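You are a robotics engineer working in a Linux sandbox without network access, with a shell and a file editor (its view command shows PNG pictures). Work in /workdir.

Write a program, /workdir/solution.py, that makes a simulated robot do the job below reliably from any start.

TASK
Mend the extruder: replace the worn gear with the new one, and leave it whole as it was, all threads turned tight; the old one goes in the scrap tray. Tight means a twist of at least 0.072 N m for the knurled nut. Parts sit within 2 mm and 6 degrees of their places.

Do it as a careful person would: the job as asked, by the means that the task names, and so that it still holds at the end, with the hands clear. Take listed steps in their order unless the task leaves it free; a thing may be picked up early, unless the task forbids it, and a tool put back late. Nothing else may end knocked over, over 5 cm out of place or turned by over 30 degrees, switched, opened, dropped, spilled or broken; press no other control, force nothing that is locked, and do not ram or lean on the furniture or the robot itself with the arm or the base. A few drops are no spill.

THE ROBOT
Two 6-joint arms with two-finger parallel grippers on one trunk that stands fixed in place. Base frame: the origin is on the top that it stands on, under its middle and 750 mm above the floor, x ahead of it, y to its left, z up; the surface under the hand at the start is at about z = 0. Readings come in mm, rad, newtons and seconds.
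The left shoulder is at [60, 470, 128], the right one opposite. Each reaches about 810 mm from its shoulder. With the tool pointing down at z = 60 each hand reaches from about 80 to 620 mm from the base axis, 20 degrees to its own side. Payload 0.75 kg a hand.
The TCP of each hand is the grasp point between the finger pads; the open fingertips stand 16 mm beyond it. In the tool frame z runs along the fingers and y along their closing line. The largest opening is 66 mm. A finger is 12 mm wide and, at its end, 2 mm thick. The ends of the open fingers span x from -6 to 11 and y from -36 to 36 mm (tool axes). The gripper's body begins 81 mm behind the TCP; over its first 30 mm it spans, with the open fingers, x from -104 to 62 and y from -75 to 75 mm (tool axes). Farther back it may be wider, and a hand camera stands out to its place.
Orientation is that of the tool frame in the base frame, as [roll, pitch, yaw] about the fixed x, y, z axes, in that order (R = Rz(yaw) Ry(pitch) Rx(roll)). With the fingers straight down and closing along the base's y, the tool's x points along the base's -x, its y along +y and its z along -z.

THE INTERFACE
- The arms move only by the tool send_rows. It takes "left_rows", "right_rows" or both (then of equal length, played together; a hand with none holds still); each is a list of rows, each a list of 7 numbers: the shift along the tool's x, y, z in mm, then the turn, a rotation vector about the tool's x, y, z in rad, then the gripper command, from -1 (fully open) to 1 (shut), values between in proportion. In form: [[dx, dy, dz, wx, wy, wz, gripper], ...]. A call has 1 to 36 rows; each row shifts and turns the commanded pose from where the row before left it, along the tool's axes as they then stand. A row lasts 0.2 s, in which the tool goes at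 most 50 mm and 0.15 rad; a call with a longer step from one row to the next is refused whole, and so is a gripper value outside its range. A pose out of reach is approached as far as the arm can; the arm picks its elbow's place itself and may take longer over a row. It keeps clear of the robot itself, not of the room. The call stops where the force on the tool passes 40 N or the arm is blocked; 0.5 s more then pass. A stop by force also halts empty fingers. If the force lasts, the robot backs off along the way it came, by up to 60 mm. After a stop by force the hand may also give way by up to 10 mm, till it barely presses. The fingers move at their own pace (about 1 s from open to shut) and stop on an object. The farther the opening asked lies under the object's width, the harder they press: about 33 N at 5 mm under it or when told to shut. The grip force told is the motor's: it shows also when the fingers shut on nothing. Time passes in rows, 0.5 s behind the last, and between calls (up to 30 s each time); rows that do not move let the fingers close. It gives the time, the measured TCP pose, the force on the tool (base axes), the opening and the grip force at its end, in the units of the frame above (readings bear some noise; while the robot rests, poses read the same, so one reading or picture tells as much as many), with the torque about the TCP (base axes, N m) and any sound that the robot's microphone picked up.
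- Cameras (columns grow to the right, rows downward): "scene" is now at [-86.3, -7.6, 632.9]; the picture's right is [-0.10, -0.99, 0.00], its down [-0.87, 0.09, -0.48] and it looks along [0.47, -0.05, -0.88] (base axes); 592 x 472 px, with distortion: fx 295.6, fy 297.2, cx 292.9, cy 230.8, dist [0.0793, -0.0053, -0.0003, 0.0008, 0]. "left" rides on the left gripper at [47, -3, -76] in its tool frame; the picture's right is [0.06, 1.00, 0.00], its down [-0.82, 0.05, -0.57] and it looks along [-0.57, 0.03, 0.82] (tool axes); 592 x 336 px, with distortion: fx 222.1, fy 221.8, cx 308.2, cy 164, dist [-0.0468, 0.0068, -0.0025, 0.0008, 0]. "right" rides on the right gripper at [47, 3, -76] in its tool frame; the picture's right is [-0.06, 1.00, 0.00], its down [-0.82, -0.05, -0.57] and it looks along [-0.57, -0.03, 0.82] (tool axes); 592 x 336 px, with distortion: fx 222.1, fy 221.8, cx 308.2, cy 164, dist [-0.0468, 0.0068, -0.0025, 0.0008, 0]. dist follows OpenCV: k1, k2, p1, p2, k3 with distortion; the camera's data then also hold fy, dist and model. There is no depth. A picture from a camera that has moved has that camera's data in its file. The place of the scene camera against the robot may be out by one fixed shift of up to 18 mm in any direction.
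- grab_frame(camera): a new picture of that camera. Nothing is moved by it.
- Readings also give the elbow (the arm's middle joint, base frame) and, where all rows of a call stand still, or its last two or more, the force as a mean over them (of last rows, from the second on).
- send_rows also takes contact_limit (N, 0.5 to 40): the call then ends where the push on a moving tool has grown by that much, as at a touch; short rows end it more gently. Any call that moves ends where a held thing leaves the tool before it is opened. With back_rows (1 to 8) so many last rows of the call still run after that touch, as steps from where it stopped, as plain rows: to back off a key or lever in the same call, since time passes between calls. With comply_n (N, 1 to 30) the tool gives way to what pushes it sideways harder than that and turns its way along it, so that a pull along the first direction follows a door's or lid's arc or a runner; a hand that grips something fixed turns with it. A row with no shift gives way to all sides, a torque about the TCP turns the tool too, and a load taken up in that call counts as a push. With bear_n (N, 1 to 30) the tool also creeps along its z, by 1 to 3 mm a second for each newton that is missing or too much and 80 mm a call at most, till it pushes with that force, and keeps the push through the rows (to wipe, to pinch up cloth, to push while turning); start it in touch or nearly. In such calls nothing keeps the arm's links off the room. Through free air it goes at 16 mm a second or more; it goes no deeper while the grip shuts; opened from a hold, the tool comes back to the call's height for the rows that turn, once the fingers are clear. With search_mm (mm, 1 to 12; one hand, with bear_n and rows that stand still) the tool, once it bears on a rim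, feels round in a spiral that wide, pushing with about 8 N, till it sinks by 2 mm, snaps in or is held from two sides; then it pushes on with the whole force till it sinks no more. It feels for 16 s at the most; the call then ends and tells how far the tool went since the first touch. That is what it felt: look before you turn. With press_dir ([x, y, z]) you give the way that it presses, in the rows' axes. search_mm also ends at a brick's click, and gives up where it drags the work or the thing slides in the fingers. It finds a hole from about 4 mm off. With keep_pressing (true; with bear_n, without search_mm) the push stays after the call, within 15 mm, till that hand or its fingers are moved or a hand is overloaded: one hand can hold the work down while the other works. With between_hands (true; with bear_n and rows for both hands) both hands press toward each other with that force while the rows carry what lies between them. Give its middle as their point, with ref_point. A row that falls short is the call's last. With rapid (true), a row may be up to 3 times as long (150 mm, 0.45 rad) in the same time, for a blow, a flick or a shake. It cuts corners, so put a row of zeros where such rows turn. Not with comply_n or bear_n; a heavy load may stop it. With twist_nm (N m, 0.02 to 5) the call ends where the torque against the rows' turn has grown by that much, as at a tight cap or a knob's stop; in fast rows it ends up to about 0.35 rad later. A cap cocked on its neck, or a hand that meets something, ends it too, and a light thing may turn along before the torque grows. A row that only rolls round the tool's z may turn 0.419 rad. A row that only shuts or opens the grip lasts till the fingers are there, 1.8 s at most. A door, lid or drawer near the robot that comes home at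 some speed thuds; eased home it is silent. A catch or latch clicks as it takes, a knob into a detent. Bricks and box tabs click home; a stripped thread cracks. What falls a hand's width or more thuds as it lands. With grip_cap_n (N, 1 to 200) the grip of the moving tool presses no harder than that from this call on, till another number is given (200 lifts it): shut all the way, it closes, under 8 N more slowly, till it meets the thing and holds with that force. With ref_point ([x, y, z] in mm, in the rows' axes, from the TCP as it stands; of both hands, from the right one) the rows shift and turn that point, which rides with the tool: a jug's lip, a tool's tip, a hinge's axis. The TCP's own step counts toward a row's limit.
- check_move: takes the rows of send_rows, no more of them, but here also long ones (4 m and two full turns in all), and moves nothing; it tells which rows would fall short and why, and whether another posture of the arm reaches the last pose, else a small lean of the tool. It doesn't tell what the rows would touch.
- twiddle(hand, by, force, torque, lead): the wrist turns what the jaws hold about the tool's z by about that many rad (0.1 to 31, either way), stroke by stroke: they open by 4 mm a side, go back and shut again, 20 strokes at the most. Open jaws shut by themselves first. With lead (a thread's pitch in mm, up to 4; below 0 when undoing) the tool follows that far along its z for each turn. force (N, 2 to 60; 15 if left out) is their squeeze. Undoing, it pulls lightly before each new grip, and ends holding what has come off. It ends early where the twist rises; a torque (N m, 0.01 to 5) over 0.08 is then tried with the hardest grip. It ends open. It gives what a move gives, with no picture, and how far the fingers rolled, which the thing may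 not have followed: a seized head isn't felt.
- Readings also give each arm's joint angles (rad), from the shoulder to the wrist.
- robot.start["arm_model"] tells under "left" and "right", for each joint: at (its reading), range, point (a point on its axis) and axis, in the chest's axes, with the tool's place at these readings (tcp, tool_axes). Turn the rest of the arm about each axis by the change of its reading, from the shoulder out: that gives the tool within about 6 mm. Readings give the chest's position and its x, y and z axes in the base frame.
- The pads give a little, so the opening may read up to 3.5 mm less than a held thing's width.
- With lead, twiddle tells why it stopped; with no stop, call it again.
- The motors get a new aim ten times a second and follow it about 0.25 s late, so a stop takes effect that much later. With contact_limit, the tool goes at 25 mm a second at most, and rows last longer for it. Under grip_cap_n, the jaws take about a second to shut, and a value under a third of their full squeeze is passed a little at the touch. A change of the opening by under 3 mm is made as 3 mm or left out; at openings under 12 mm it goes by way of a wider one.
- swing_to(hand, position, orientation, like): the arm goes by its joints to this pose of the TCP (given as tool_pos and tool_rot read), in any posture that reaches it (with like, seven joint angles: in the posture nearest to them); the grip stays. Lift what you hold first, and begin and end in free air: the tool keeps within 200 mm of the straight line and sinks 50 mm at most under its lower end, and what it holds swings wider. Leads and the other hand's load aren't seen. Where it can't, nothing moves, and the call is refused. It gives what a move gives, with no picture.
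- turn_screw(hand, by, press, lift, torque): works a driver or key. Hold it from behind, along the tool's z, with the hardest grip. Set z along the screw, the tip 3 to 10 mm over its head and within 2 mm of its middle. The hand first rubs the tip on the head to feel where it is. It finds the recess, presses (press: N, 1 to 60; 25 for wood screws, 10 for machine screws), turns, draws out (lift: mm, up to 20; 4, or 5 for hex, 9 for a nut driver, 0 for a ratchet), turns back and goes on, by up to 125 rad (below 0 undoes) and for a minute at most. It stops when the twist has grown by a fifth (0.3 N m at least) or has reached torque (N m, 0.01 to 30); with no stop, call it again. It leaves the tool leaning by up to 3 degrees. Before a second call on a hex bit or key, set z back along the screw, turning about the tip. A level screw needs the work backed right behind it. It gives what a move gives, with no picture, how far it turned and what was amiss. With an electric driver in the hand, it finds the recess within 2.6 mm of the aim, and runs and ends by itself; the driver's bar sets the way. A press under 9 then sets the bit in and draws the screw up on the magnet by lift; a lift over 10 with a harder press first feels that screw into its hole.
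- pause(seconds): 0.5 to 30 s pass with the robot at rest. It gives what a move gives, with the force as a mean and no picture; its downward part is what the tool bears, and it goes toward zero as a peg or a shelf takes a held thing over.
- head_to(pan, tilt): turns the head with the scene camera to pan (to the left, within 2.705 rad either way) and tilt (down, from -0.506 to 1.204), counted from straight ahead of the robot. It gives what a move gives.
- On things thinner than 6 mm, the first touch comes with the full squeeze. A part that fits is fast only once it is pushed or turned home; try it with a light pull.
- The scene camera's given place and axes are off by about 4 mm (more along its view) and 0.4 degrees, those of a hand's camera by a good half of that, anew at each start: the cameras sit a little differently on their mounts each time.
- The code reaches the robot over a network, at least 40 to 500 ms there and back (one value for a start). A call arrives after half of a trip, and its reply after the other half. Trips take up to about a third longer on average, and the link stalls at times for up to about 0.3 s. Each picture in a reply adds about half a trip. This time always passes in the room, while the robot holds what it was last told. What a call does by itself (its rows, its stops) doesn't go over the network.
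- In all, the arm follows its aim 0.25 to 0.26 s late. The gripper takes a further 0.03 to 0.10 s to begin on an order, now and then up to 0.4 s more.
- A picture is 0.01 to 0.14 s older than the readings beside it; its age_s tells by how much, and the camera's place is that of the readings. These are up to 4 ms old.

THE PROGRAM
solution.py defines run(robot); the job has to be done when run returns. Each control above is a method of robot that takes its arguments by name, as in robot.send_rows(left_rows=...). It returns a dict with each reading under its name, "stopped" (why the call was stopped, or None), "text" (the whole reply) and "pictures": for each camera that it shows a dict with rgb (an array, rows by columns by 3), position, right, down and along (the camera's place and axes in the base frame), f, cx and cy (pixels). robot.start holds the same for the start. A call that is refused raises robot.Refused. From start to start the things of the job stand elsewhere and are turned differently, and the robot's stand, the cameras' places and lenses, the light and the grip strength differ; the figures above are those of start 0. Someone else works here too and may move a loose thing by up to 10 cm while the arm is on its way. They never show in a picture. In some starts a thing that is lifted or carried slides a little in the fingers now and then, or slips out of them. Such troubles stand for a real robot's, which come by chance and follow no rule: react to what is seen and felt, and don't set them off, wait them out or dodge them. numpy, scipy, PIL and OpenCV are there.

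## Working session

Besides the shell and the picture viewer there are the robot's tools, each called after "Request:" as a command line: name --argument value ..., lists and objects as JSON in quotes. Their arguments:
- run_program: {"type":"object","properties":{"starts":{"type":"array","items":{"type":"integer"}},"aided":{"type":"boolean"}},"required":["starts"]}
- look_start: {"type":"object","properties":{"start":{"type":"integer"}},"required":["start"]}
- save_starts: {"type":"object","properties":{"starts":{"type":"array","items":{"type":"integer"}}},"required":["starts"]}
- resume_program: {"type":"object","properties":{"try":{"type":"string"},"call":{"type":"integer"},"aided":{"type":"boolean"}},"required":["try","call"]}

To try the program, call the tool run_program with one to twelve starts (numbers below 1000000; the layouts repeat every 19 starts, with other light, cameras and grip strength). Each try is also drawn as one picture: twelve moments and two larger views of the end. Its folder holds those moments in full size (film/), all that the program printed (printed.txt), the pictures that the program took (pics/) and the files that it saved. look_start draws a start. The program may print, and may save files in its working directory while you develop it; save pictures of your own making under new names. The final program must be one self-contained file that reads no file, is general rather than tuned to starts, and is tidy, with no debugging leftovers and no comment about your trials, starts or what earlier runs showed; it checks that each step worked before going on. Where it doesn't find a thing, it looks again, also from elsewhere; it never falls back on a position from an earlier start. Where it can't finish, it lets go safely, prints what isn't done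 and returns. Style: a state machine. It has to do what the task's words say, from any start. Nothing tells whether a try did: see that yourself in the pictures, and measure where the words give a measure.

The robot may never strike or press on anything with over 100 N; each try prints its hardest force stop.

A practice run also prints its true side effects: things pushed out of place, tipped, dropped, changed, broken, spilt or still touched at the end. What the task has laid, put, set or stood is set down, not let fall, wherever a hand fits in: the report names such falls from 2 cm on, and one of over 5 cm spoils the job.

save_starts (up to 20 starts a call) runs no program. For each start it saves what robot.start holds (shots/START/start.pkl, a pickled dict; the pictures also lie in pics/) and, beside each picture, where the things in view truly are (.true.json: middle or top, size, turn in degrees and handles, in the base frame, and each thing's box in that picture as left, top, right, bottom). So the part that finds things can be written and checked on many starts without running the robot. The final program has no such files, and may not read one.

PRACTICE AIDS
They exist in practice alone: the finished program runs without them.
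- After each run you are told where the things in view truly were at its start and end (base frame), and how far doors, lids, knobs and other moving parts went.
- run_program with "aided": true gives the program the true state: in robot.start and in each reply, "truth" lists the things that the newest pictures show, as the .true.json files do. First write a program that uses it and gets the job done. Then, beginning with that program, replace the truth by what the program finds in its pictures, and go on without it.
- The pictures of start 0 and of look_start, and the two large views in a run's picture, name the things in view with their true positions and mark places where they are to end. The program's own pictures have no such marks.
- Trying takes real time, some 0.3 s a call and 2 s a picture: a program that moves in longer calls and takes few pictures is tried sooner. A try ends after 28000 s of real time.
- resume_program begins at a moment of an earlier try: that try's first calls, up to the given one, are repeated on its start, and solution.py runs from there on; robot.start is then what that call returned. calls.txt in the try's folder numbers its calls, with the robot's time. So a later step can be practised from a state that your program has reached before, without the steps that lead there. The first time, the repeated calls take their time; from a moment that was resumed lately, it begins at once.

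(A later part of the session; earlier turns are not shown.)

```bash
cd /workdir; cat src/b_shapes.py; cat src/c_view.py
```

```text
# ---------------------------------------------------------------- shapes

class Solid:
    """An upright convex prism or cylinder. Paint 'any' hides things, but gives no edges itself."""

    def __init__(self, paint, z0, z1, outline=None, disc=None, wall=None, weight=1.0):
        self.paint, self.wall, self.weight = paint, wall or paint, weight
        self.z0, self.z1, self.disc = z0, z1, disc
        if disc is not None:
            a = np.arange(20) * np.pi / 10
            outline = np.array(disc[:2]) + 1.006 * disc[2] * np.c_[np.cos(a), np.sin(a)]
        self.outline = np.array(outline, float)
        along = unit(np.roll(self.outline, -1, 0) - self.outline)
        out = np.c_[along[:, 1], -along[:, 0]]
        walls = np.c_[out, np.zeros(len(out)), -(out * self.outline).sum(1)]
        self.planes = np.vstack([walls, [0, 0, 1, -z1], [0, 0, -1, z0]])
        self.corners = np.vstack([np.c_[self.outline, np.full(len(out), z)] for z in (z0, z1)])

    def edges(self, eye):
        """Points on the edges as seen from eye, and the edges' directions there."""
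        points, directions, lines = [], [], []
        if self.disc is None:
            uprights = self.outline
            for a, b in zip(self.outline, np.roll(self.outline, -1, 0)):
                lines += [(np.r_[a, z], np.r_[b, z]) for z in (self.z0, self.z1)]
        else:
            middle, radius = np.array(self.disc[:2], float), self.disc[2]
            a = np.linspace(0, 2 * np.pi, int(10 + 3 * radius), endpoint=False)
            for z in (self.z0, self.z1):
                points.append(np.c_[middle + radius * np.c_[np.cos(a), np.sin(a)], z + 0 * a])
                directions.append(np.c_[-np.sin(a), np.cos(a), 0 * a])
            d = eye[:2] - middle
            a = np.arctan2(d[1], d[0]) + np.array([1, -1]) * np.arccos(radius / max(np.hypot(*d), radius))
            uprights = middle + radius * np.c_[np.cos(a), np.sin(a)]
        lines += [(np.r_[u, self.z0], np.r_[u, self.z1]) for u in uprights]
        for a, b in lines:
            n = max(1, int(np.linalg.norm(b - a) / 2.2))
            points.append(np.linspace(a, b, n + 2)[1:-1])
            directions.append(np.tile(unit(b - a), (n, 1)))
        return np.vstack(points), np.vstack(directions)


class Hull:
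    """The convex body round some corners."""

    def __init__(self, corners):
        self.corners, self.planes = corners, ConvexHull(corners).equations


def box(x0, x1, y0, y1, cut=0.0):
    if not cut:
        return [[x0, y0], [x1, y0], [x1, y1], [x0, y1]]
    return [[x0 + cut, y0], [x1 - cut, y0], [x1, y0 + cut], [x1, y1 - cut],
            [x1 - cut, y1], [x0 + cut, y1], [x0, y1 - cut], [x0, y0 + cut]]


def square(half, cut):
    return box(-half, half, -half, half, cut)


# The extruder's frame stands on the bench under the shaft, x along the foot's long side.
STUDS = (np.array([15.5, 15.5]), np.array([-15.5, -15.5]))
FOOT_TOP = 10.3
PLATE_TOP = 53.3
STUD_TIP = 91.0
SHAFT_TIP = 81.0
GEAR_SEAT = 54.0
COVER_SEAT = 73.2
NUT_SEAT = 82.2
THREAD_LENGTH = 4.5
THREAD_PITCH = 0.8
TRAY_FLOOR = 4.0


def spot_on(paint, z, x, y, radius, weight=1.0):
    return Solid(paint, z - 0.1, z + 0.05, disc=(x, y, radius), weight=weight)


def nut_shape(x=0.0, y=0.0, z=0.0):
    return [Solid('dark', z, z + 14.3, disc=(x, y, 8.5)), spot_on('ring', z + 14.3, x, y, 4.3)]


def new_gear_shape(x=0.0, y=0.0, z=0.0):
    return [Solid('brass', z + 0.5, z + 18, disc=(x, y, 8.87), wall='sheen'),
            spot_on('hole', z + 18, x, y, 2.7), spot_on('hole', z + 0.55, x, y, 2.7)]


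def worn_gear_shape(x=0.0, y=0.0, z=0.0):
    return [Solid('grey', z + 6, z + 18, disc=(x, y, 8.9)),
            Solid('bright', z + 2.5, z + 6, disc=(x, y, 9.3), weight=0.5),
            Solid('grey', z, z + 2.5, disc=(x, y, 8.9), weight=0.5),
            spot_on('bore', z + 18, x, y, 3.0), spot_on('bore', z + 0.05, x, y, 3.0)]


def cover_shape(x=0.0, y=0.0, z=0.0):
    plate = Solid('red', z + 0.3, z + 8.8, np.array(square(20.9, 2)) + [x, y])
    return [plate] + [spot_on('hole', z + 8.8, x + u, y + v, 2.7, 0.3) for u, v in ((0, 0), *STUDS)]


def body_shape():
    """The extruder without the parts that come off."""
    solids = [Solid('steel', 0, FOOT_TOP, box(-45, 45, -35, 35), wall='shade', weight=0.5),
              Solid('steel', FOOT_TOP, 18, square(26, 1.5), weight=0),
              Solid('steel', 18, 50.5, square(21, 4), weight=0),
              Solid('red', 50.5, PLATE_TOP, square(20.9, 1.8)),
              Solid('red', 55.8, 61.5, box(-43.2, -5.8, 22, 28.1), weight=0.5),
              Solid('bright', 56, 61, disc=(-3, 17, 6.45), weight=0.5),
              Solid('any', PLATE_TOP, 62, box(-33, -15, 3, 13), weight=0),
              Solid('any', PLATE_TOP, SHAFT_TIP, disc=(0, 0, 3.2), weight=0)]
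    for x, y in STUDS:
        solids += [Solid('red', PLATE_TOP, COVER_SEAT, disc=(x, y, 4.05)),
                   Solid('bright', COVER_SEAT, STUD_TIP - 1, disc=(x, y, 2.5), weight=0.5)]
    return solids


NEW_GEAR_FACE = [spot_on('brass', 18, 0, 0, 9.15)]      # on its shaft, its wall mirrors the plate and does not show
SCRAP_SHAPE = [Solid('red', 0, 20, box(-50, 50, -45, 45, 3))]


def first_hits(solids, eye, rays):
    """For the rays eye + t * ray: the face met first (2k: top of solid k, 2k + 1: its wall, -1: none), and t."""
    face, depth = np.full(len(rays), -1), np.full(len(rays), np.inf)
    for k, solid in enumerate(solids):
        slope = rays @ solid.planes[:, :3].T
        slope[np.abs(slope) < 1e-9] = 1e-9
        t = -(solid.planes[:, :3] @ eye + solid.planes[:, 3]) / slope
        entries = np.where(slope < 0, t, 0)
        enter, leave = entries.max(1), np.where(slope > 0, t, np.inf).min(1)
        hit = (enter < leave) & (enter < depth)
        face[hit], depth[hit] = 2 * k + (entries[hit, -2] < enter[hit]), enter[hit]
    return face, depth


def distance_to(solids, points):
    """About how far the nearest of the points stays from the solids."""
    return min((points @ solid.planes[:, :3].T + solid.planes[:, 3]).max(1).min() for solid in solids)


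# ---------------------------------------------------------------- pictures

# The open part of the bench lies between its front edge, the row of equipment and the arms' feet.
BENCH_FRONT, BACK_ROW, BENCH_SIDE = -60, 300, 370

# The direction in RGB along which a paint stands out; where two meet, the later one counts.
TINTS = {paint: unit(np.array(tint, float)) for paint, tint in (
    ('bore', (-1, -1, -1)), ('dark', (-2, -1, 0)), ('ring', (2, 1, -1)), ('brass', (8, 3, -10)), ('red', (2, -1, -1)))}

# How far a fit may stray from its guess: turns about x, y, z, then shifts.
FREE = np.array([0.1, 0.1, 1, 50, 50, 50])
LEVEL = np.array([0.004, 0.004, 1, 50, 50, 0.6])
STANDING = np.array([0.003, 0.003, 1, 50, 50, 2.0])


def ramp(values, low, high):
    return np.clip((values - low) / (high - low), 0, 1).astype(np.float32)


def slopes(change, tints):
    """How strong colour changes are across borders: along the tint where a border has one."""
    return np.where(tints.any(-1), (change * tints).sum(-1), np.linalg.norm(change, axis=-1))


def bench_grid(step, z=0.0, beyond=0):
    """Points all over the open part of the bench, and so far beyond it at the back and twice that at the sides."""
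    side = BENCH_SIDE + 2 * beyond
    x, y = np.mgrid[BENCH_FRONT:BACK_ROW + beyond:step, -side:side:step]
    return np.stack([x, y, z + 0 * x], -1).astype(float)


class View:
    """A picture and the pose of its camera; balance is the gain on each colour that makes the bench grey."""

    def __init__(self, picture, camera, balance=None):
        self.picture, self.camera = picture, camera
        self.size = np.array(picture['rgb'].shape[1::-1])
        self.hidden = np.zeros(picture['rgb'].shape[:2], np.uint8)
        self.balance = self.bench_balance() if balance is None else balance
        self.rgb = np.float32(picture['rgb'] * self.balance)
        r, g, b = self.rgb.transpose(2, 0, 1)
        light = self.rgb.max(2) / np.percentile(self.rgb.max(2), 75)
        red = ramp((r - g - np.abs(g - b)) / (r + 25), 0.2, 0.35)
        dark = ramp(light, 0.7, 0.5) * (1 - red)
        brass = ramp((g - b) / (g + 25), 0.1, 0.22) * ramp(r / (g + 1), 0.88, 0.97) * ramp(light, 0.35, 0.5) * (1 - red)
        green = ramp((g - np.maximum(r, b)) / (g + 25), 0.08, 0.16)
        grey = ramp(light, 0.9, 0.7) * (1 - red) * (1 - green)
        self.like = {'red': red, 'dark': dark, 'grey': grey, 'brass': brass, 'ring': brass, 'green': green}

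    def bench_balance(self):
        colours = self.sample(self.picture['rgb'], self.project(bench_grid(10))).reshape(-1, 3)
        value = colours.max(1)
        pale = colours[(value > 70) & (colours.min(1) > 0.6 * value)]
        bench = np.median(pale, 0) if len(pale) > 50 else np.ones(3)
        return bench[1] / bench

    def project(self, points, T=np.eye(4)):
        """Pixels of points that are given in the frame T."""
        pic, P = self.picture, app(inv(self.camera) @ T, points)
        x, y = (np.clip(P[..., k] / np.maximum(P[..., 2], 1), -2.5, 2.5) for k in (0, 1))
        k1, k2, p1, p2, k3 = pic['dist']
        r = x * x + y * y
        gain = 1 + r * (k1 + r * (k2 + r * k3))
        return np.stack([pic['f'] * (x * gain + 2 * p1 * x * y + p2 * (r + 2 * x * x)) + pic['cx'],
                         pic['fy'] * (y * gain + p1 * (r + 2 * y * y) + 2 * p2 * x * y) + pic['cy']], -1)

    def point_at(self, pixel, z):
        """The point at height z that shows at this pixel."""
        pic = self.picture
        K = np.array([[pic['f'], 0, pic['cx']], [0, pic['fy'], pic['cy']], [0, 0, 1]])
        flat = cv2.undistortPoints(np.array([[pixel]], float), K, np.array(pic['dist'], float)).ravel()
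        ray = self.camera[:3, :3] @ np.r_[flat, 1]
        return self.camera[:3, 3] + ray * (z - self.camera[2, 3]) / ray[2]

    def sample(self, image, pixels, beyond=0.0):
        pixels = pixels.astype(np.float32)
        return cv2.remap(image, pixels[..., 0], pixels[..., 1], cv2.INTER_LINEAR, borderValue=(beyond,) * 3)

    def fill(self, image, points, T, value):
        hull = cv2.convexHull(np.int32(self.project(points, T) * 8))
        cv2.fillConvexPoly(image, hull, value, cv2.LINE_8, 3)

    def hide(self, points, T):
        """Leaves out of all fits what lies behind the hull of these points."""
        self.fill(self.hidden, points, T, 1)

    def patches(self, paint, z, smallest, largest):
        """Middles of the patches of a paint at height z over the open bench, the largest first; areas in mm^2."""
        grid = bench_grid(2, z)
        seen = self.sample(self.like[paint] * (1 - self.hidden), self.project(grid))
        seen = cv2.morphologyEx(np.uint8(seen > 0.35), cv2.MORPH_CLOSE, np.ones((3, 3), np.uint8))
        count, labels, stats, _ = cv2.connectedComponentsWithStats(seen)
        areas = 4 * stats[:, cv2.CC_STAT_AREA]
        return [grid[labels == k].mean(0) * [1, 1, 0] for k in sorted(range(1, count), key=lambda k: -areas[k])
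                if smallest < areas[k] < largest]

    def changes(self, earlier):
        """The points on the bench where a small thing has come since an earlier view from the same place."""
        now, then = (np.log(cv2.GaussianBlur(np.float32(view.picture['rgb']), (0, 0), 1) + 25)
                     for view in (self, earlier))
        gain = now - then - np.median(now - then, (0, 1))
        darker_or_tinted = np.maximum(gain.max(2) - 2 * gain.min(2), 0) * (gain.min(2) < 0.1)
        grid = bench_grid(3, 8, 40)
        seen = self.sample(darker_or_tinted * (1 - (self.hidden | earlier.hidden)), self.project(grid))
        seen = cv2.GaussianBlur(seen, (0, 0), 1.5) - cv2.GaussianBlur(seen, (0, 0), 8)
        return list(grid[(seen > 0.12) & (seen == cv2.dilate(seen, np.ones((11, 11), np.uint8)))])

    def free_room(self):
        """Points on the bench, how far the bare bench or tray floor runs on round each, and which are on the tray."""
        grid = bench_grid(2)
        pixels = self.project(grid)
        shade = np.log(cv2.GaussianBlur(self.sample(self.rgb, pixels), (0, 0), 1) + 20)
        rough = np.hypot(*np.gradient(shade, axis=(0, 1))).max(2)
        other = self.like['red'] + self.like['brass'] + self.hidden
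        bare = (rough < 0.045) & (self.sample(other, pixels) < 0.5) & (shade.max(2) > np.median(shade.max(2)) - 0.6)
        room = 2 * cv2.distanceTransform(np.pad(np.uint8(bare), 1), cv2.DIST_L2, 5)[1:-1, 1:-1]
        return grid, room, self.sample(self.like['green'], pixels) > 0.5

    def is_on_tray(self, p, radius):
        a = np.arange(12) * np.pi / 6
        ring = p + radius * np.c_[np.cos(a), np.sin(a), 0 * a]
        return self.sample(self.like['green'] + self.like['red'], self.project(ring[None])).mean() > 0.5

    def roughness(self, T, radius, heights):
        """How finely striped the near side of a cylinder is at these heights."""
        eye = app(inv(T), self.camera[:3, 3])
        a = np.arctan2(eye[1], eye[0]) + np.linspace(-1, 1, 24)
        wall = np.array([np.c_[radius * np.cos(a), radius * np.sin(a), z + 0 * a] for z in heights])
        return np.abs(np.diff(np.log(self.sample(self.rgb, self.project(wall, T)).mean((0, 2)) + 5), 2)).mean()

    def borders(self, solids, T):
        """The model's visible borders between two paints: points, pixels, normals, tints and weights."""
        eye = app(inv(T), self.camera[:3, 3])
        edges = [solid.edges(eye) for solid in solids]
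        owner = np.concatenate([[k] * len(points) for k, (points, _) in enumerate(edges)])
        P, along = (np.vstack(column) for column in zip(*edges))
        rays, pixels = P - eye, self.project(P, T)
        distance, across = np.linalg.norm(rays, axis=1), np.cross(along, rays)
        weights = np.array([solid.weight for solid in solids])[owner]
        column, row = np.clip(pixels, 0, self.size - 1).astype(int).T
        keep = ((pixels > 4) & (pixels < self.size - 5)).all(1) & (self.hidden[row, column] == 0)
        keep &= (weights > 0) & (np.linalg.norm(across, axis=1) > 0.15 * distance)
        P, along, rays, pixels, distance, across, weights, owner = (
            a[keep] for a in (P, along, rays, pixels, distance, unit(across), weights, owner))
        paints = np.array([paint for solid in solids for paint in (solid.paint, solid.wall)] + ['ground'])
        keep, own, sides = np.ones(len(P), bool), np.zeros(len(P), bool), []
        for sign in (1, -1):
            near, t = first_hits(solids, eye, rays + sign * 0.15 * across)
            far, _ = first_hits(solids, eye, rays + sign * across * (1.5 * distance / self.picture['f'])[:, None])
            is_own = near // 2 == owner
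            keep &= (t - 1) * distance > -2.5 - 3 * is_own
            keep &= (paints[near] == paints[far]) | (paints[near] == 'shade')
            own |= is_own
            sides.append(paints[near])
        sides = np.array(sides)
        keep &= own & (sides[0] != sides[1]) & (sides != 'any').all(0) & ~np.isin(sides, ['shade', 'ground']).all(0)
        tints = np.zeros((len(P), 3))
        for paint, tint in TINTS.items():
            tints[sides[0] == paint], tints[sides[1] == paint] = tint, -tint
        normals = unit(self.project(P + 0.1 * along, T) - pixels)[:, ::-1] * [1, -1]
        normals *= np.sign(((self.project(P + 0.1 * across, T) - pixels) * normals).sum(1))[:, None]
        return P[keep], pixels[keep], normals[keep], tints[keep], weights[keep]

    def edges_near(self, pixels, normals, tints, reach):
        """The best edge along each normal within reach px, and its strength from 0 to 1."""
        s = np.arange(-reach - 1, reach + 1.01, 0.5)
        profile = 0
        for aside in (-0.8, 0, 0.8):
            at = (pixels + aside * normals[:, ::-1] * [-1, 1])[:, None] + s[:, None] * normals[:, None]
            at = at.astype(np.float32)
            profile += cv2.remap(self.rgb, at[..., 0], at[..., 1], cv2.INTER_CUBIC, borderMode=cv2.BORDER_REPLICATE) / 3
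        slope = slopes(profile[:, 2:] - profile[:, :-2], tints[:, None])
        before, here, after, s = slope[:, :-2], slope[:, 1:-1], slope[:, 2:], s[2:-2]
        peak = (here >= after) & (here > before) & (here > 4)
        merit = peak * np.sqrt(np.clip(here, 0, 80)) * np.exp(-0.5 * (s / (0.8 * reach)) ** 2)
        best, found = (np.arange(len(pixels)), merit.argmax(1)), merit.max(1) > 0
        bend = np.minimum(before[best] - 2 * here[best] + after[best], -1e-6)
        offset = np.where(found, s[best[1]] + 0.25 * (before[best] - after[best]) / bend, 0)
        return pixels + offset[:, None] * normals, found * np.sqrt(np.clip(here[best] / 25, 0, 1))

    def fit(self, solids, guess, spread, axes=np.eye(3)):
        """The pose near guess at which the model lies on the picture's edges, and the share of it that does."""
        centre, local = np.array([0, 0, max(solid.z1 for solid in solids) - 10]), guess[:3, :3].T @ axes

        def moved(x):
            return nudged(guess, np.r_[local @ x[:3], local @ x[3:]], centre)

        x, T = np.zeros(6), guess
        for reach in (6, 4, 3, 2, 2):
            P, pixels, normals, tints, weights = self.borders(solids, T)
            if len(P) < 12:
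                return guess, 0.0
            seen, strength = self.edges_near(pixels, normals, tints, reach)

            def residuals(x):
                return ((self.project(P, moved(x)) - seen) * normals).sum(1)

            x = robust_fit(residuals, x, strength * weights, spread, reach)
            T = moved(x)
        return T, float(weights[(strength > 0) & (np.abs(residuals(x)) < 0.8)].sum() / weights.sum())

    def likeness(self, solids, T):
        """How surely a small part shows at T (1 and more is sure), and the count of its edges.

        A bright colour speaks for a part. A dull one may be a shadow's, so its edges have to be crisp.
        """
        _, pixels, normals, tints, weights = self.borders(solids, T)
        if weights.sum() < 25:
            return 0.0, 0
        seen, strength = self.edges_near(pixels, normals, tints, 2)
        is_near = np.linalg.norm(seen - pixels, axis=1) < 0.8
        inside = np.zeros_like(self.hidden)
        self.fill(inside, solids[0].corners, T, 1)
        around = cv2.dilate(inside, np.ones((9, 9), np.uint8)) - cv2.dilate(inside, np.ones((3, 3), np.uint8))
        paint = solids[0].paint
        within, without = (cv2.mean(self.like[paint], mask & (1 - self.hidden))[0] for mask in (inside, around))
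        if paint in ('red', 'brass'):
            return np.average(is_near * strength ** 2, weights=weights) + (within - without) / 2, weights.sum()
        narrow, wide = (self.steps(self.rgb, seen[None], s * normals, tints)[0] for s in (0.7, 3.5))
        is_crisp = is_near & (narrow > np.clip(0.42 * wide, 8, 28))
        return 0.2 + np.average(is_crisp, weights=weights) + (within - without) / 4, weights.sum()

    def steps(self, image, pixels, across, tints):
        """How strongly the colour changes from one side of each pixel to the other; 0 where that is not seen."""
        ahead, behind = (self.sample(image, pixels + sign * across, np.nan) for sign in (1, -1))
        return np.nan_to_num(slopes(ahead - behind, tints))

    def snap(self, solids, guess, radius):
        """The guess, shifted over the bench by up to radius to where its borders meet the sharpest edges."""
        _, pixels, normals, tints, weights = self.borders(solids, guess)
        if len(pixels) < 12:
            return guess
        middle = app(guess, solids[0].corners.mean(0))
        reach = min(int(radius * self.picture['f'] / np.linalg.norm(middle - self.camera[:3, 3])) + 1, 60)
        shifts = np.mgrid[-reach:reach + 1, -reach:reach + 1].reshape(2, -1).T
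        shown = np.where(self.hidden[..., None], np.float32(np.nan), self.rgb)
        steps = self.steps(shown, pixels + shifts[:, None], 0.7 * normals, tints)
        best = shifts[(np.clip(steps, 0, 25) @ weights).argmax()]
        return pose(p=self.point_at(self.project(middle) + best, middle[2]) - middle) @ guess

    def match(self, solids, guess, radius, count=1):
        """The places within radius of guess where the model's colours show best: (merit, pose) each."""
        paints = sorted({solid.paint for solid in solids} & set(self.like))
        labels = np.zeros(self.rgb.shape[:2], np.uint8)
        for solid in sorted(solids, key=lambda solid: solid.z1):
            self.fill(labels, solid.corners, guess, paints.index(solid.paint) + 1 if solid.paint in paints else 0)
        if not labels.any():
            return []
        top = app(guess, [0, 0, max(solid.z1 for solid in solids if solid.paint in paints)])
        scale = self.picture['f'] / np.linalg.norm(top - self.camera[:3, 3])
        reach, rim = int(radius * scale) + 2, np.ones((2 * int(4 * scale) + 3,) * 2, np.uint8)
        x, y, w, h = cv2.boundingRect(cv2.dilate(labels, rim))
        merit, total = np.zeros((2 * reach + 1,) * 2, np.float32), 0
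        for k, paint in enumerate(paints):
            inside = np.uint8(labels[y:y + h, x:x + w] == k + 1)
            around = cv2.dilate(inside, rim) - inside
            if inside.any() and around.any():
                stencil = np.float32(inside / inside.sum() - around / around.sum())
                seen = np.pad(self.like[paint] * (1 - self.hidden), reach)[y:y + h + 2 * reach, x:x + w + 2 * reach]
                weight = np.sqrt(inside.sum()) * (0.5 if paint == 'dark' else 1)
                merit += weight * cv2.matchTemplate(seen, stencil, cv2.TM_CCORR)
                total += weight
        places = []
        for _ in range(count):
            _, best, _, at = cv2.minMaxLoc(merit / max(total, 1))
            there = self.point_at(self.project(top) + at - reach, top[2])
            places.append((best, pose(p=there - top) @ guess))
            cv2.circle(merit, at, len(rim), 0, -1)
        return places

    def find(self, solids, guesses, radius, spread, tries=4):
        """The best fit of the model within radius of any of the guesses: pose and share."""
        count = -(-tries // len(guesses)) if radius > 25 else 1
        places = sorted((place for guess in guesses for place in self.match(solids, guess, radius, count)),
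                        key=lambda place: -place[0])
        best = guesses[0], 0.0
        for merit, T in places[:tries]:
            if merit > 0.2:
                for _, closer in self.match(solids, T, 8):
                    best = max(best, self.fit(solids, closer, spread), key=lambda fit: fit[1])
        return best


def surest(views, solids, guesses, is_possible=lambda middle: True):
    """Fits a small part near each guess (pose, radius, least likeness). The pose that is borne out best, or None."""
    best, most = None, 0
    for guess, radius, least in guesses:
        fits = [view.fit(solids, view.snap(solids, guess, radius), STANDING)[0] for view in views]
        likeness, edges = np.array([view.likeness(solids, T) for view, T in zip(views, fits)]).T
        middles, surplus = [app(T, solids[0].corners.mean(0)) for T in fits], np.maximum(likeness - least + 0.2, 0)
        first = (surplus * edges).argmax()
        surplus *= [apart(middle, middles[first]) < 5 for middle in middles]
        if surplus.mean() > 0.2 and surplus @ edges > most and is_possible(middles[first]):
            best, most = fits[first], surplus @ edges
    return best
```

```bash
cd /workdir; cat src/d_arm.py
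```

```text
# ---------------------------------------------------------------- the arms

JOINTS = [0, 1, 3, 4, 5, 6]                         # the six that move, among the seven readings
STIFFNESS = np.array([47, 265, 227, 45, 80, 10.4])      # N m / rad
TRAIL = np.array([4.5, 9, 8.5, 2.5, 2.5, 5]) / 1000     # how far friction holds each joint back, 320 mm out
WRIST_RANGE = 2.95
EASY_JOINTS = np.array([[-2.9, -1.6, 0.4, -1.3, 0.5, -2.8], [2.9, 1.05, 2.8, 1.3, 2.0, 2.8]])
REACH = 560                                         # from the shoulder's axis, with the fingers down
STRETCH = 595                                       # from the shoulder to the wrist
MAST = np.array([15, 0])
PAD = np.array([0, 0, 11])                          # where the fingertips hold, in the tool frame
HARD, FIRM, SOFT = 200, 20, 12                      # caps on the grip, N
LIGHT, BLOCKED = 7, 18                              # force readings that tell a touch, and an obstacle, from friction
WIDEST = 66
ALL_ROUND = np.arange(24) * np.pi / 12
LEANS = np.radians([-30, 0, 38])                    # how the hand can lean with its fingertips on the bench
MOST_ROWS = 36
REST = 3                                            # rows after which the joints have stopped creeping
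CRUISE = 135                                        # a TCP height at which a held part clears the extruder
CARRY = 62                                          # and one at which it clears the trays and the loose parts
LANE = 170                                          # how far ahead a hand can turn between the mast and the back row

# A finger's outline as its hand's camera sees it, from the root over the tip; y counts from the pad.
FINGER = np.array([[17.87, 24.7, -34.5], [8.6, 0.23, 16], [-1.37, -0.1, 15.07], [-27.15, 7.1, -54.2]])
FINGER_HULL = np.array([[9.5, -1, 18], [-4, -1, 18], [-31, -1, -60], [20, -1, -55], [9.5, 3, 18], [20, 40, -55]])
BOTH_FINGERS = np.vstack([(FINGER_HULL + [0, 8, 0]) * [1, side, 1] for side in (1, -1)])

# The gripper's body is a cross of rail, bracket and camera: its corners in the tool frame.
BODY = np.array([[-104, -20, -81], [-104, 20, -81], [-30, 75, -81], [30, 75, -81], [62, 20, -65], [62, -20, -65],
                 [30, -75, -81], [-30, -75, -81]])


def hand_hulls(narrow, wide):
    """The space that the hand takes as it comes with a wide gap and shuts to a narrow one, in the tool frame."""
    sections = (16, (-1.5, 9), 2.5), (-55, (-28, 21), 35), (-150, (-28, 21), 35)
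    finger = np.array([[x, y, z] for z, ends, thickness in sections for x in ends
                       for y in (narrow / 2, wide / 2 + thickness)])
    return [Hull(finger), Hull(finger * [1, -1, 1]), Hull(np.vstack([BODY, BODY - [0, 0, 100]]))]


def back_limit(y, z):
    """How far ahead the air is free: the leaflet on the right leans away, the equipment beside it stands upright."""
    return BACK_ROW + np.clip(0.58 * (z - 85), 0, 30 + 3 * max(-50 - y, 0))


def hand(p, heading):
    """The tool pointing down at p, with its camera looking along the heading."""
    return pose(turn([0, 0, heading]) @ np.diag([-1.0, 1, -1]), p)


def leaning(p, heading, lean):
    """The tool with its fingertips at p, swung up from pointing down toward the heading."""
    T = hand([0, 0, 0], heading) @ pose(turn([0, -lean, 0]))
    return pose(T[:3, :3], p - app(T, PAD + [3.6, 0, 0]))


class Chain:
    """The kinematics of an arm."""

    def __init__(self, model, chest):
        self.zero = np.array(model['at'])[JOINTS]
        self.points = np.array(model['point'])[JOINTS] + chest
        self.axes = unit(np.array(model['axis'])[JOINTS])
        self.home = pose(turn(rotvec(np.array(model['tool_axes']).T)), np.array(model['tcp']) + chest)

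    def links(self, q):
        T, points, axes = np.eye(4), [], []
        for point, axis, R in zip(self.points, self.axes, turn(self.axes * (q - self.zero)[:, None])):
            points.append(app(T, point))
            axes.append(T[:3, :3] @ axis)
            T = T @ pose(R, point - R @ point)
        return T @ self.home, np.array(points), np.array(axes)

    def tool(self, q):
        return self.links(q)[0]

    def solve(self, target, q):
        for _ in range(40):
            T, points, axes = self.links(q)
            error = np.r_[target[:3, 3] - T[:3, 3], 200 * rotvec(target[:3, :3] @ T[:3, :3].T)]
            if np.abs(error).max() < 1e-3:
                return q
            J = np.c_[np.cross(axes, T[:3, 3] - points), 200 * axes].T
            step = np.linalg.solve(J.T @ J + np.eye(6), J.T @ error)
            q = q + step * min(1, 0.5 / np.abs(step).max())
        raise Trouble('a pose is out of reach')


class Arm:
    """An arm with its hand and camera.

    The true joint angles are the readings plus offset, which a survey finds. The joints are soft:
    each order leads the aim by the droop, by the friction and by what a wanted push takes.
    """

    def __init__(self, robot, side):
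        self.robot, self.side = robot, side
        self.sign = 1 if side == 'left' else -1
        self.chain = Chain(robot.start['arm_model'][side], robot.start['chest position'])
        self.shoulder = self.chain.points[1]
        self.posts = {'mast': (MAST, 32, np.inf), 'foot': (self.shoulder, 80, np.inf)}
        self.offset, self.droop = np.zeros(6), np.zeros(6)
        mount = turn(np.radians([-26.89, -28.51, 90.23]))
        if side == 'left':
            mount = np.diag([1, -1, 1]) @ mount @ np.diag([-1, 1, 1])
        self.eye = pose(mount, [47, -2.8 * self.sign, -76.1])
        self.balance, self.surveyed = None, False
        self.command, self.part, self.hold, self.sounds = -1.0, None, None, ''
        self.other = None
        self.start_anew(robot.start)

    def start_anew(self, reply):
        """At the start and after any stop, an arm aims at the place where it is."""
        self.read(reply)
        self.aim, self.sent, self.push = self.q, self.q, np.zeros(3)

    def read(self, reply):
        def value(name):
            return reply[f'{self.side}_{name}']

        reading = pose(Rotation.from_euler('xyz', value('tool_rot')).as_matrix(), value('tool_pos'))
        self.q = self.chain.solve(reading, np.array(value('joint angles'))[JOINTS])
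        self.gap, self.force, self.moment = value('finger_gap'), np.array(value('contact_force')), value('moment')[2]
        self.sounds += str(reply.get('heard') or '')

    def tool(self):
        return self.chain.tool(self.q + self.offset)

    def aimed(self):
        return self.chain.tool(self.aim + self.offset)

    # ---- room

    def bearing(self, p):
        return np.arctan2(p[1] - self.shoulder[1], p[0] - self.shoulder[0])

    def unwound(self, T):
        """The tool's heading, counted on from the one at which the wrist is in the middle of its range."""
        middle = self.bearing(T[:3, 3])
        return middle + wrap(yaw_of(T) - middle)

    def reaches(self, p):
        return 170 < apart(p, self.shoulder) < REACH

    def room(self, T, snug=False):
        """How far the hand and the forearm stay from the back row and the posts, and the wrist from its stops.

        A snug pose may come close to the extruder; the caller checks that against its true shape.
        """
        def clearance(outline, post):
            return -cv2.pointPolygonTest(np.float32(outline)[:, :2].copy(), (float(post[0]), float(post[1])), True)

        corners, wrist = app(T, BODY), app(T, [0, 0, -200])
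        if np.linalg.norm(wrist - self.shoulder) > STRETCH:
            return -100
        back = min(back_limit(y, z) - x for x, y, z in (*corners, wrist + [45, 0, 0]))
        posts = [clearance(corners, post) - radius for name, (post, radius, height) in self.posts.items()
                 if corners[:, 2].min() < height and not (snug and name == 'extruder')]
        forearm = clearance([T[:3, 3], wrist, self.shoulder, wrist], MAST) - 65
        stops = 300 * (WRIST_RANGE - abs(self.unwound(T) - self.bearing(T[:3, 3])))
        return min(back, forearm, stops, *posts)

    def slack(self, T):
        """How far the joints stay from their ends and from stretching out in a leaning pose, as mm at the hand."""
        if T[2, 2] < -0.98:
            return np.inf
        bearing = self.bearing(T[:3, 3])
        waist, wrist = -self.sign * np.array([bearing, bearing - self.unwound(T)])
        try:
            q = self.chain.solve(T, np.array([waist, 0.3, 1.5, 0, 1.3, wrist]))
        except Trouble:
            return -np.inf
        return 200 * np.minimum(q - EASY_JOINTS[0], EASY_JOINTS[1] - q).min()

    def ease(self, T, snug=False):
        room = self.room(T, snug)
        return room if room < 0 else min(room, self.slack(T))

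    def winding(self, T):
        return abs(self.unwound(T) - self.unwound(self.aimed()))

    def merit(self, T):
        """The best tool pose is one with ample room that takes little turning."""
        return min(self.ease(T), 35) - 2 * self.winding(T)

    def best(self, poses):
        return max(poses, key=self.merit)

    def facing(self, p):
        """The tool pointing down at p, in the best heading."""
        return self.best([hand(p, heading) for heading in ALL_ROUND])

    def sweep(self, p, longest=22):
        """The lowest heading and the length of the longest stroke at p that has room."""
        middle = self.bearing(p)
        headings = middle + np.arange(-11, 12) * np.pi / 12.5
        rooms = np.array([min(self.room(hand(p, heading)), 25) for heading in headings])

        def merit(ends):
            first, last = ends
            return rooms[first:last + 1].min() + 1.5 * (last - first) - 0.05 * abs(first + last - 22)

        spans = [(first, first + steps) for steps in range(6, longest + 1) for first in range(len(headings) - steps)]
        first, last = max(spans, key=merit)
        return headings[first], headings[last] - headings[first]

    # ---- moves

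    def send(self, rows, order, **options):
        """Plays rows that lead to the joint order. True if a twist that was asked for has ended them."""
        rows = [[float(value) for value in row] for row in rows]
        reply = self.robot.send_rows(**{f'{self.side}_rows': rows}, **options)
        self.read(reply)
        self.sent, self.command, stop = order, rows[-1][6], reply['stopped']
        if 'out of reach' in reply['text'] and np.abs(self.q - order).max() > 0.08:
            stop = 'it fell short'
        if stop:
            reply = self.robot.pause(seconds=1)
            self.start_anew(reply)
            self.other.start_anew(reply)
        if self.has_lost_part():
            raise Slipped(f'the {self.part.name} has slipped out')
        if stop and not ('twist_nm' in options and 'torque grew' in stop):
            raise Trouble(f'the {self.side} arm was stopped: {stop}')
        return bool(stop)

    def has_lost_part(self):
        return self.part is not None and self.gap < self.part.width - 8

    def order(self, aim, way, lead=1):
        """The joint order that brings the joints to aim, each from the side that way tells."""
        T, points, axes = self.chain.links(aim + self.offset)
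        trail = TRAIL * [1, apart(points[4], self.shoulder) / 320, 1, 1, 1, 1]
        torques = np.cross(axes, app(T, PAD) - points) @ self.push / 1000
        return aim - self.droop + lead * trail * np.clip(way / 0.001, -1, 1) + torques / STIFFNESS

    def obey(self, orders):
        """Sends joint orders, with as many rows for each as its step takes."""
        steps = [self.sent]
        for order in orders:
            step = inv(self.chain.tool(steps[-1])) @ self.chain.tool(order)
            count = int(max(np.linalg.norm(step[:3, 3]) / 45, np.linalg.norm(rotvec(step[:3, :3])) / 0.14,
                            np.abs(order - steps[-1]).max() / 0.3)) + 1
            steps += list(np.linspace(steps[-1], order, count + 1)[1:])
        for first in range(0, len(steps) - 1, MOST_ROWS):
            batch = steps[first:first + MOST_ROWS + 1]
            poses = [self.chain.tool(q) for q in batch]
            moves = [inv(a) @ b for a, b in zip(poses, poses[1:])]
            self.send([[*D[:3, 3], *rotvec(D[:3, :3]), self.command] for D in moves], batch[-1])

    def play(self, aims, rest=0):
        orders = [self.order(b, b - a) for a, b in zip([self.aim, *aims], aims)]
        self.aim = aims[-1]
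        self.obey(orders + orders[-1:] * rest)

    def poses(self, start, target, pace):
        """Tool poses on the straight way, with the heading turned the way that the wrist can go."""
        a, b = self.unwound(start), self.unwound(target)
        lean = turn([0, 0, -a]) @ start[:3, :3]
        tip = rotvec(turn([0, 0, -b]) @ target[:3, :3] @ lean.T)
        way = target[:3, 3] - start[:3, 3]
        count = int(np.ceil(max(np.linalg.norm(way) / pace, np.hypot(b - a, np.linalg.norm(tip)) / 0.12, 1)))
        return [pose(turn([0, 0, a + f * (b - a)]) @ turn(f * tip) @ lean, start[:3, 3] + f * way)
                for f in np.arange(1, count + 1) / count]

    def line(self, *targets, pace=30):
        """The joint aims that lead straight to each target in turn."""
        start, q, aims = self.aimed(), self.aim + self.offset, []
        for target in targets:
            for T in self.poses(start, target, pace):
                q = self.chain.solve(T, q)
                aims.append(q - self.offset)
            start = target
        return aims

    def route(self, target):
        """The joint aims that lead to the target over everything on the bench. A part is carried gently and low."""
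        start, pace = self.aimed(), 15 if self.part else 30
        if apart(start[:3, 3], target[:3, 3]) < 15 and self.winding(target) < 0.2:
            return self.line(target, pace=pace)
        is_low = self.part is not None and max(start[2, 2], target[2, 2]) < -0.98

        def aloft(T):
            p, along = T[:3, 3], T[:3, 2]
            if is_low:
                z = np.clip(CRUISE - 3 * (apart(p, self.posts['extruder'][0]) - 85), CARRY, CRUISE)
                return hand([*p[:2], z], yaw_of(T))
            return hand(p + along * max(CRUISE - p[2], 0) / min(along[2], -0.7), yaw_of(T))

        up, over = aloft(start), aloft(target)
        lane = [hand([LANE, np.clip(T[1, 3], -250, 250), T[2, 3]], yaw_of(T)) for T in (up, over)]
        ways = [[aloft(T) for a, b in zip(way, way[1:]) for T in self.poses(a, b, 0.99 * pace)]
                for way in ([up, over], [up, *lane, over])]
        return self.line(up, *max(ways, key=lambda way: min(10, *map(self.room, way))), target, pace=pace)

    def go(self, *targets, pace=30):
        self.play(self.line(*targets, pace=pace))

    def travel(self, target):
        self.play(self.route(target))

    def rise(self, z):
        T = self.aimed()
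        self.go(shift(z=max(z - T[2, 3], 0)) @ T, pace=15)

    def settle(self, target, within=0.5, pace=10):
        """Brings the fingertips to within so many mm of the target, as a rule. They must be free."""
        droop, lead, miss = self.droop, np.ones(6), np.zeros(6)
        self.play(self.line(target, pace=pace), REST)
        for attempt in range(14):
            error = app(self.tool(), PAD) - app(target, PAD)
            if np.linalg.norm(self.force) > BLOCKED or np.abs(self.droop - droop).max() > 0.06:
                break
            self.droop = self.droop + (self.q - self.aim) * (0.4 if attempt else 0.8)
            if np.hypot(*error[:2]) < within * (1 + attempt / 10) and abs(error[2]) < 2 * within:
                return
            has_overshot = np.sign(miss) * (self.aim - self.q) < -0.003
            miss, lead = self.aim - self.q, lead * (1 - 0.3 * has_overshot)
            self.obey([self.order(self.aim, miss / 2, lead)] * REST)
        if np.linalg.norm(error) > 2 + 2 * within or np.linalg.norm(self.force) > BLOCKED:
            self.droop = droop
            raise Trouble(f'the {self.side} hand does not get to its place')

    def glide(self, dz, step=2.0, limit=LIGHT):
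        """Goes up or down step by step. False if it meets the limit (N) on the way."""
        count = int(np.ceil(abs(dz) / step))
        for _ in range(count):
            self.go(shift(z=dz / count) @ self.aimed(), pace=1.5)
            if -np.sign(dz) * self.force[2] > limit:
                return False
        return True

    def load(self, push):
        """Changes gently to the orders that make the fingertips press with this force."""
        count, self.push = int(np.linalg.norm(push - self.push) / 4) + 1, np.array(push, float)
        self.obey(np.linspace(self.sent, self.order(self.aim, np.zeros(6)), count + 1)[1:])

    def bear(self, force):
        """Makes the fingertips press with this force from where they are."""
        self.aim = self.q
        self.load(force)
        for _ in range(4):
            if np.linalg.norm(force + self.force) > 2.5:
                self.load(self.push + [0.2, 0.2, 0.5] * (force + self.force))

    def relax(self):
        """Takes the strain off the hand where it is."""
        self.aim = self.q
        self.load(np.zeros(3))

    def tug(self, length, rise):
        """A short sharp pull along the fingers, which ends so far up."""
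        order, self.aim = (self.chain.solve(self.chain.tool(q) @ shift(z=-rise), q) for q in (self.sent, self.aim))
        self.send([[0, 0, -length, 0, 0, 0, 1], [0, 0, length - rise, 0, 0, 0, 1]], order, rapid=True)

    def roll(self, angle, pace=0.4, **options):
        """Turns the tool about its axis, clockwise from above."""
        count = int(np.clip(np.ceil(abs(angle) / pace), 1, MOST_ROWS))
        change = np.array([0, 0, 0, 0, 0, angle])
        order = self.chain.solve(self.chain.tool(self.sent) @ upright([0, 0, 0], angle), self.sent + change)
        self.aim = self.aim + change
        return self.send([[0, 0, 0, 0, 0, angle / count, self.command]] * count, order, **options)

    def back_off(self, gap):
        """Opens the fingers to the gap, and draws them back along their length."""
        self.relax()
        self.open(gap)
        self.go(self.aimed() @ shift(z=-15), pace=5)
        self.go(self.aimed() @ shift(z=-35), pace=15)

    # ---- fingers

    def open(self, gap):
        self.part = None
        self.send([[0, 0, 0, 0, 0, 0, np.clip(1 - 2 * gap / WIDEST, -1, 1)]], self.sent)

    def shut(self, width, force=HARD):
        self.send([[0, 0, 0, 0, 0, 0, 1]], self.sent, grip_cap_n=force)
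        if self.gap > width + 0.5:
            self.read(self.robot.pause(seconds=1))
        if not width - 4.5 < self.gap < width + 2:
            raise Trouble(f'the fingers shut to {self.gap:.1f} mm, not {width:.0f} mm')

    # ---- camera

    def look(self):
        self.read(self.robot.pause(seconds=0.5))
        picture = self.robot.grab_frame(camera=self.side)['pictures'][self.side]
        view = View(picture, self.tool() @ self.eye, self.balance)
        view.q, view.gap = self.q, self.gap
        for side in (1, -1):
            view.hide((FINGER_HULL + [0, self.gap / 2, 0]) * [1, side, 1], self.tool())
        return view

    def hide_in(self, view):
        """Leaves the arm out of another camera's view."""
        T, points, _ = self.chain.links(self.q + self.offset)
        cube = 45 * (2 * np.array(list(np.ndindex(2, 2, 2))) - 1)
        view.hide(np.vstack([BODY * [1.3, 1.3, 1], BODY * [1.3, 1.3, 2], cube * [0.5, 1.1, 0.6]]), T)
        for a, b in zip(points[1:], points[2:]):
            view.hide(np.vstack([a + cube, b + cube]), np.eye(4))

    def fit_eye(self, views):
        """Finds how the camera sits on the hand from the fingers' outlines."""
        def outline(gap):
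            spans = np.linspace(0.35, 0.96, 30), np.linspace(0.25, 0.75, 8), np.linspace(0.03, 0.85, 40)
            edges = [((a + f[:, None] * (b - a) + [0, gap / 2, 0]) * [1, side, 1],
                      np.tile(unit(b - a) * [side, 1, side], (len(f), 1)))
                     for side in (1, -1) for a, b, f in zip(FINGER, FINGER[1:], spans)]
            return (np.vstack(column) for column in zip(*edges))

        def pixels(view, P, x):
            return view.project(P, view.camera @ inv(nudged(self.eye, x, np.zeros(3))))

        x = np.zeros(6)
        for reach in (12, 10, 8, 6, 4, 3, 2, 2):
            sets, weights = [], []
            for view in views:
                P, along = outline(view.gap)
                at = pixels(view, P, x)
                normals = unit(pixels(view, P + 0.1 * along, x) - at)[:, ::-1] * [1, -1]
                seen, strength = view.edges_near(at, normals, np.tile(TINTS['bore'], (len(P), 1)), reach)
                sets.append((view, P, seen, normals))
                weights.append((strength > 0.9) * 0.45 / len(views))

            def residuals(x):
                return np.concatenate([((pixels(view, P, x) - seen) * n).sum(1) for view, P, seen, n in sets])

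            x = robust_fit(residuals, x, np.concatenate(weights), np.array([0.005] * 3 + [3, 3, 2.5]), reach)
        self.eye = nudged(self.eye, x, np.zeros(3))

    def fit_offsets(self, sightings, top, yaw):
        """Finds the joints' offsets from (view, pose) pairs of one thing that stands at this yaw. Returns its pose."""
        seen = [(view.q, inv(view.camera) @ T) for view, T in sightings]

        def unknowns(x):
            return upright(x[6:9], x[9]), nudged(self.eye, x[10:], np.zeros(3))

        def residuals(x):
            T, eye = unknowns(x)
            errors = [inv(M) @ inv(self.chain.tool(q + x[:6]) @ eye) @ T for q, M in seen]
            misfit = [np.r_[(app(D, top) - top) / [0.3, 0.3, 0.5], rotvec(D[:3, :3]) / 0.004] for D in errors]
            return np.r_[np.ravel(misfit), x[:6] / np.radians([2, 0.7, 0.7, 4, 4, 4]), x[8] / 0.2,
                         wrap(x[9] - yaw) / 0.01, x[10:13] / 0.002, x[13:] / 0.25]

        last = sightings[-1][1]
        start = np.r_[self.offset, last[:2, 3], 0, yaw_of(last), np.zeros(6)]
        result = least_squares(residuals, start, x_scale='jac', loss='soft_l1')
        if np.median(np.abs(result.fun)) > 1.5:
            raise Trouble(f'the views of the {self.side} hand do not agree')
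        self.offset, self.surveyed = result.x[:6], True
        T, self.eye = unknowns(result.x)
        return T
```

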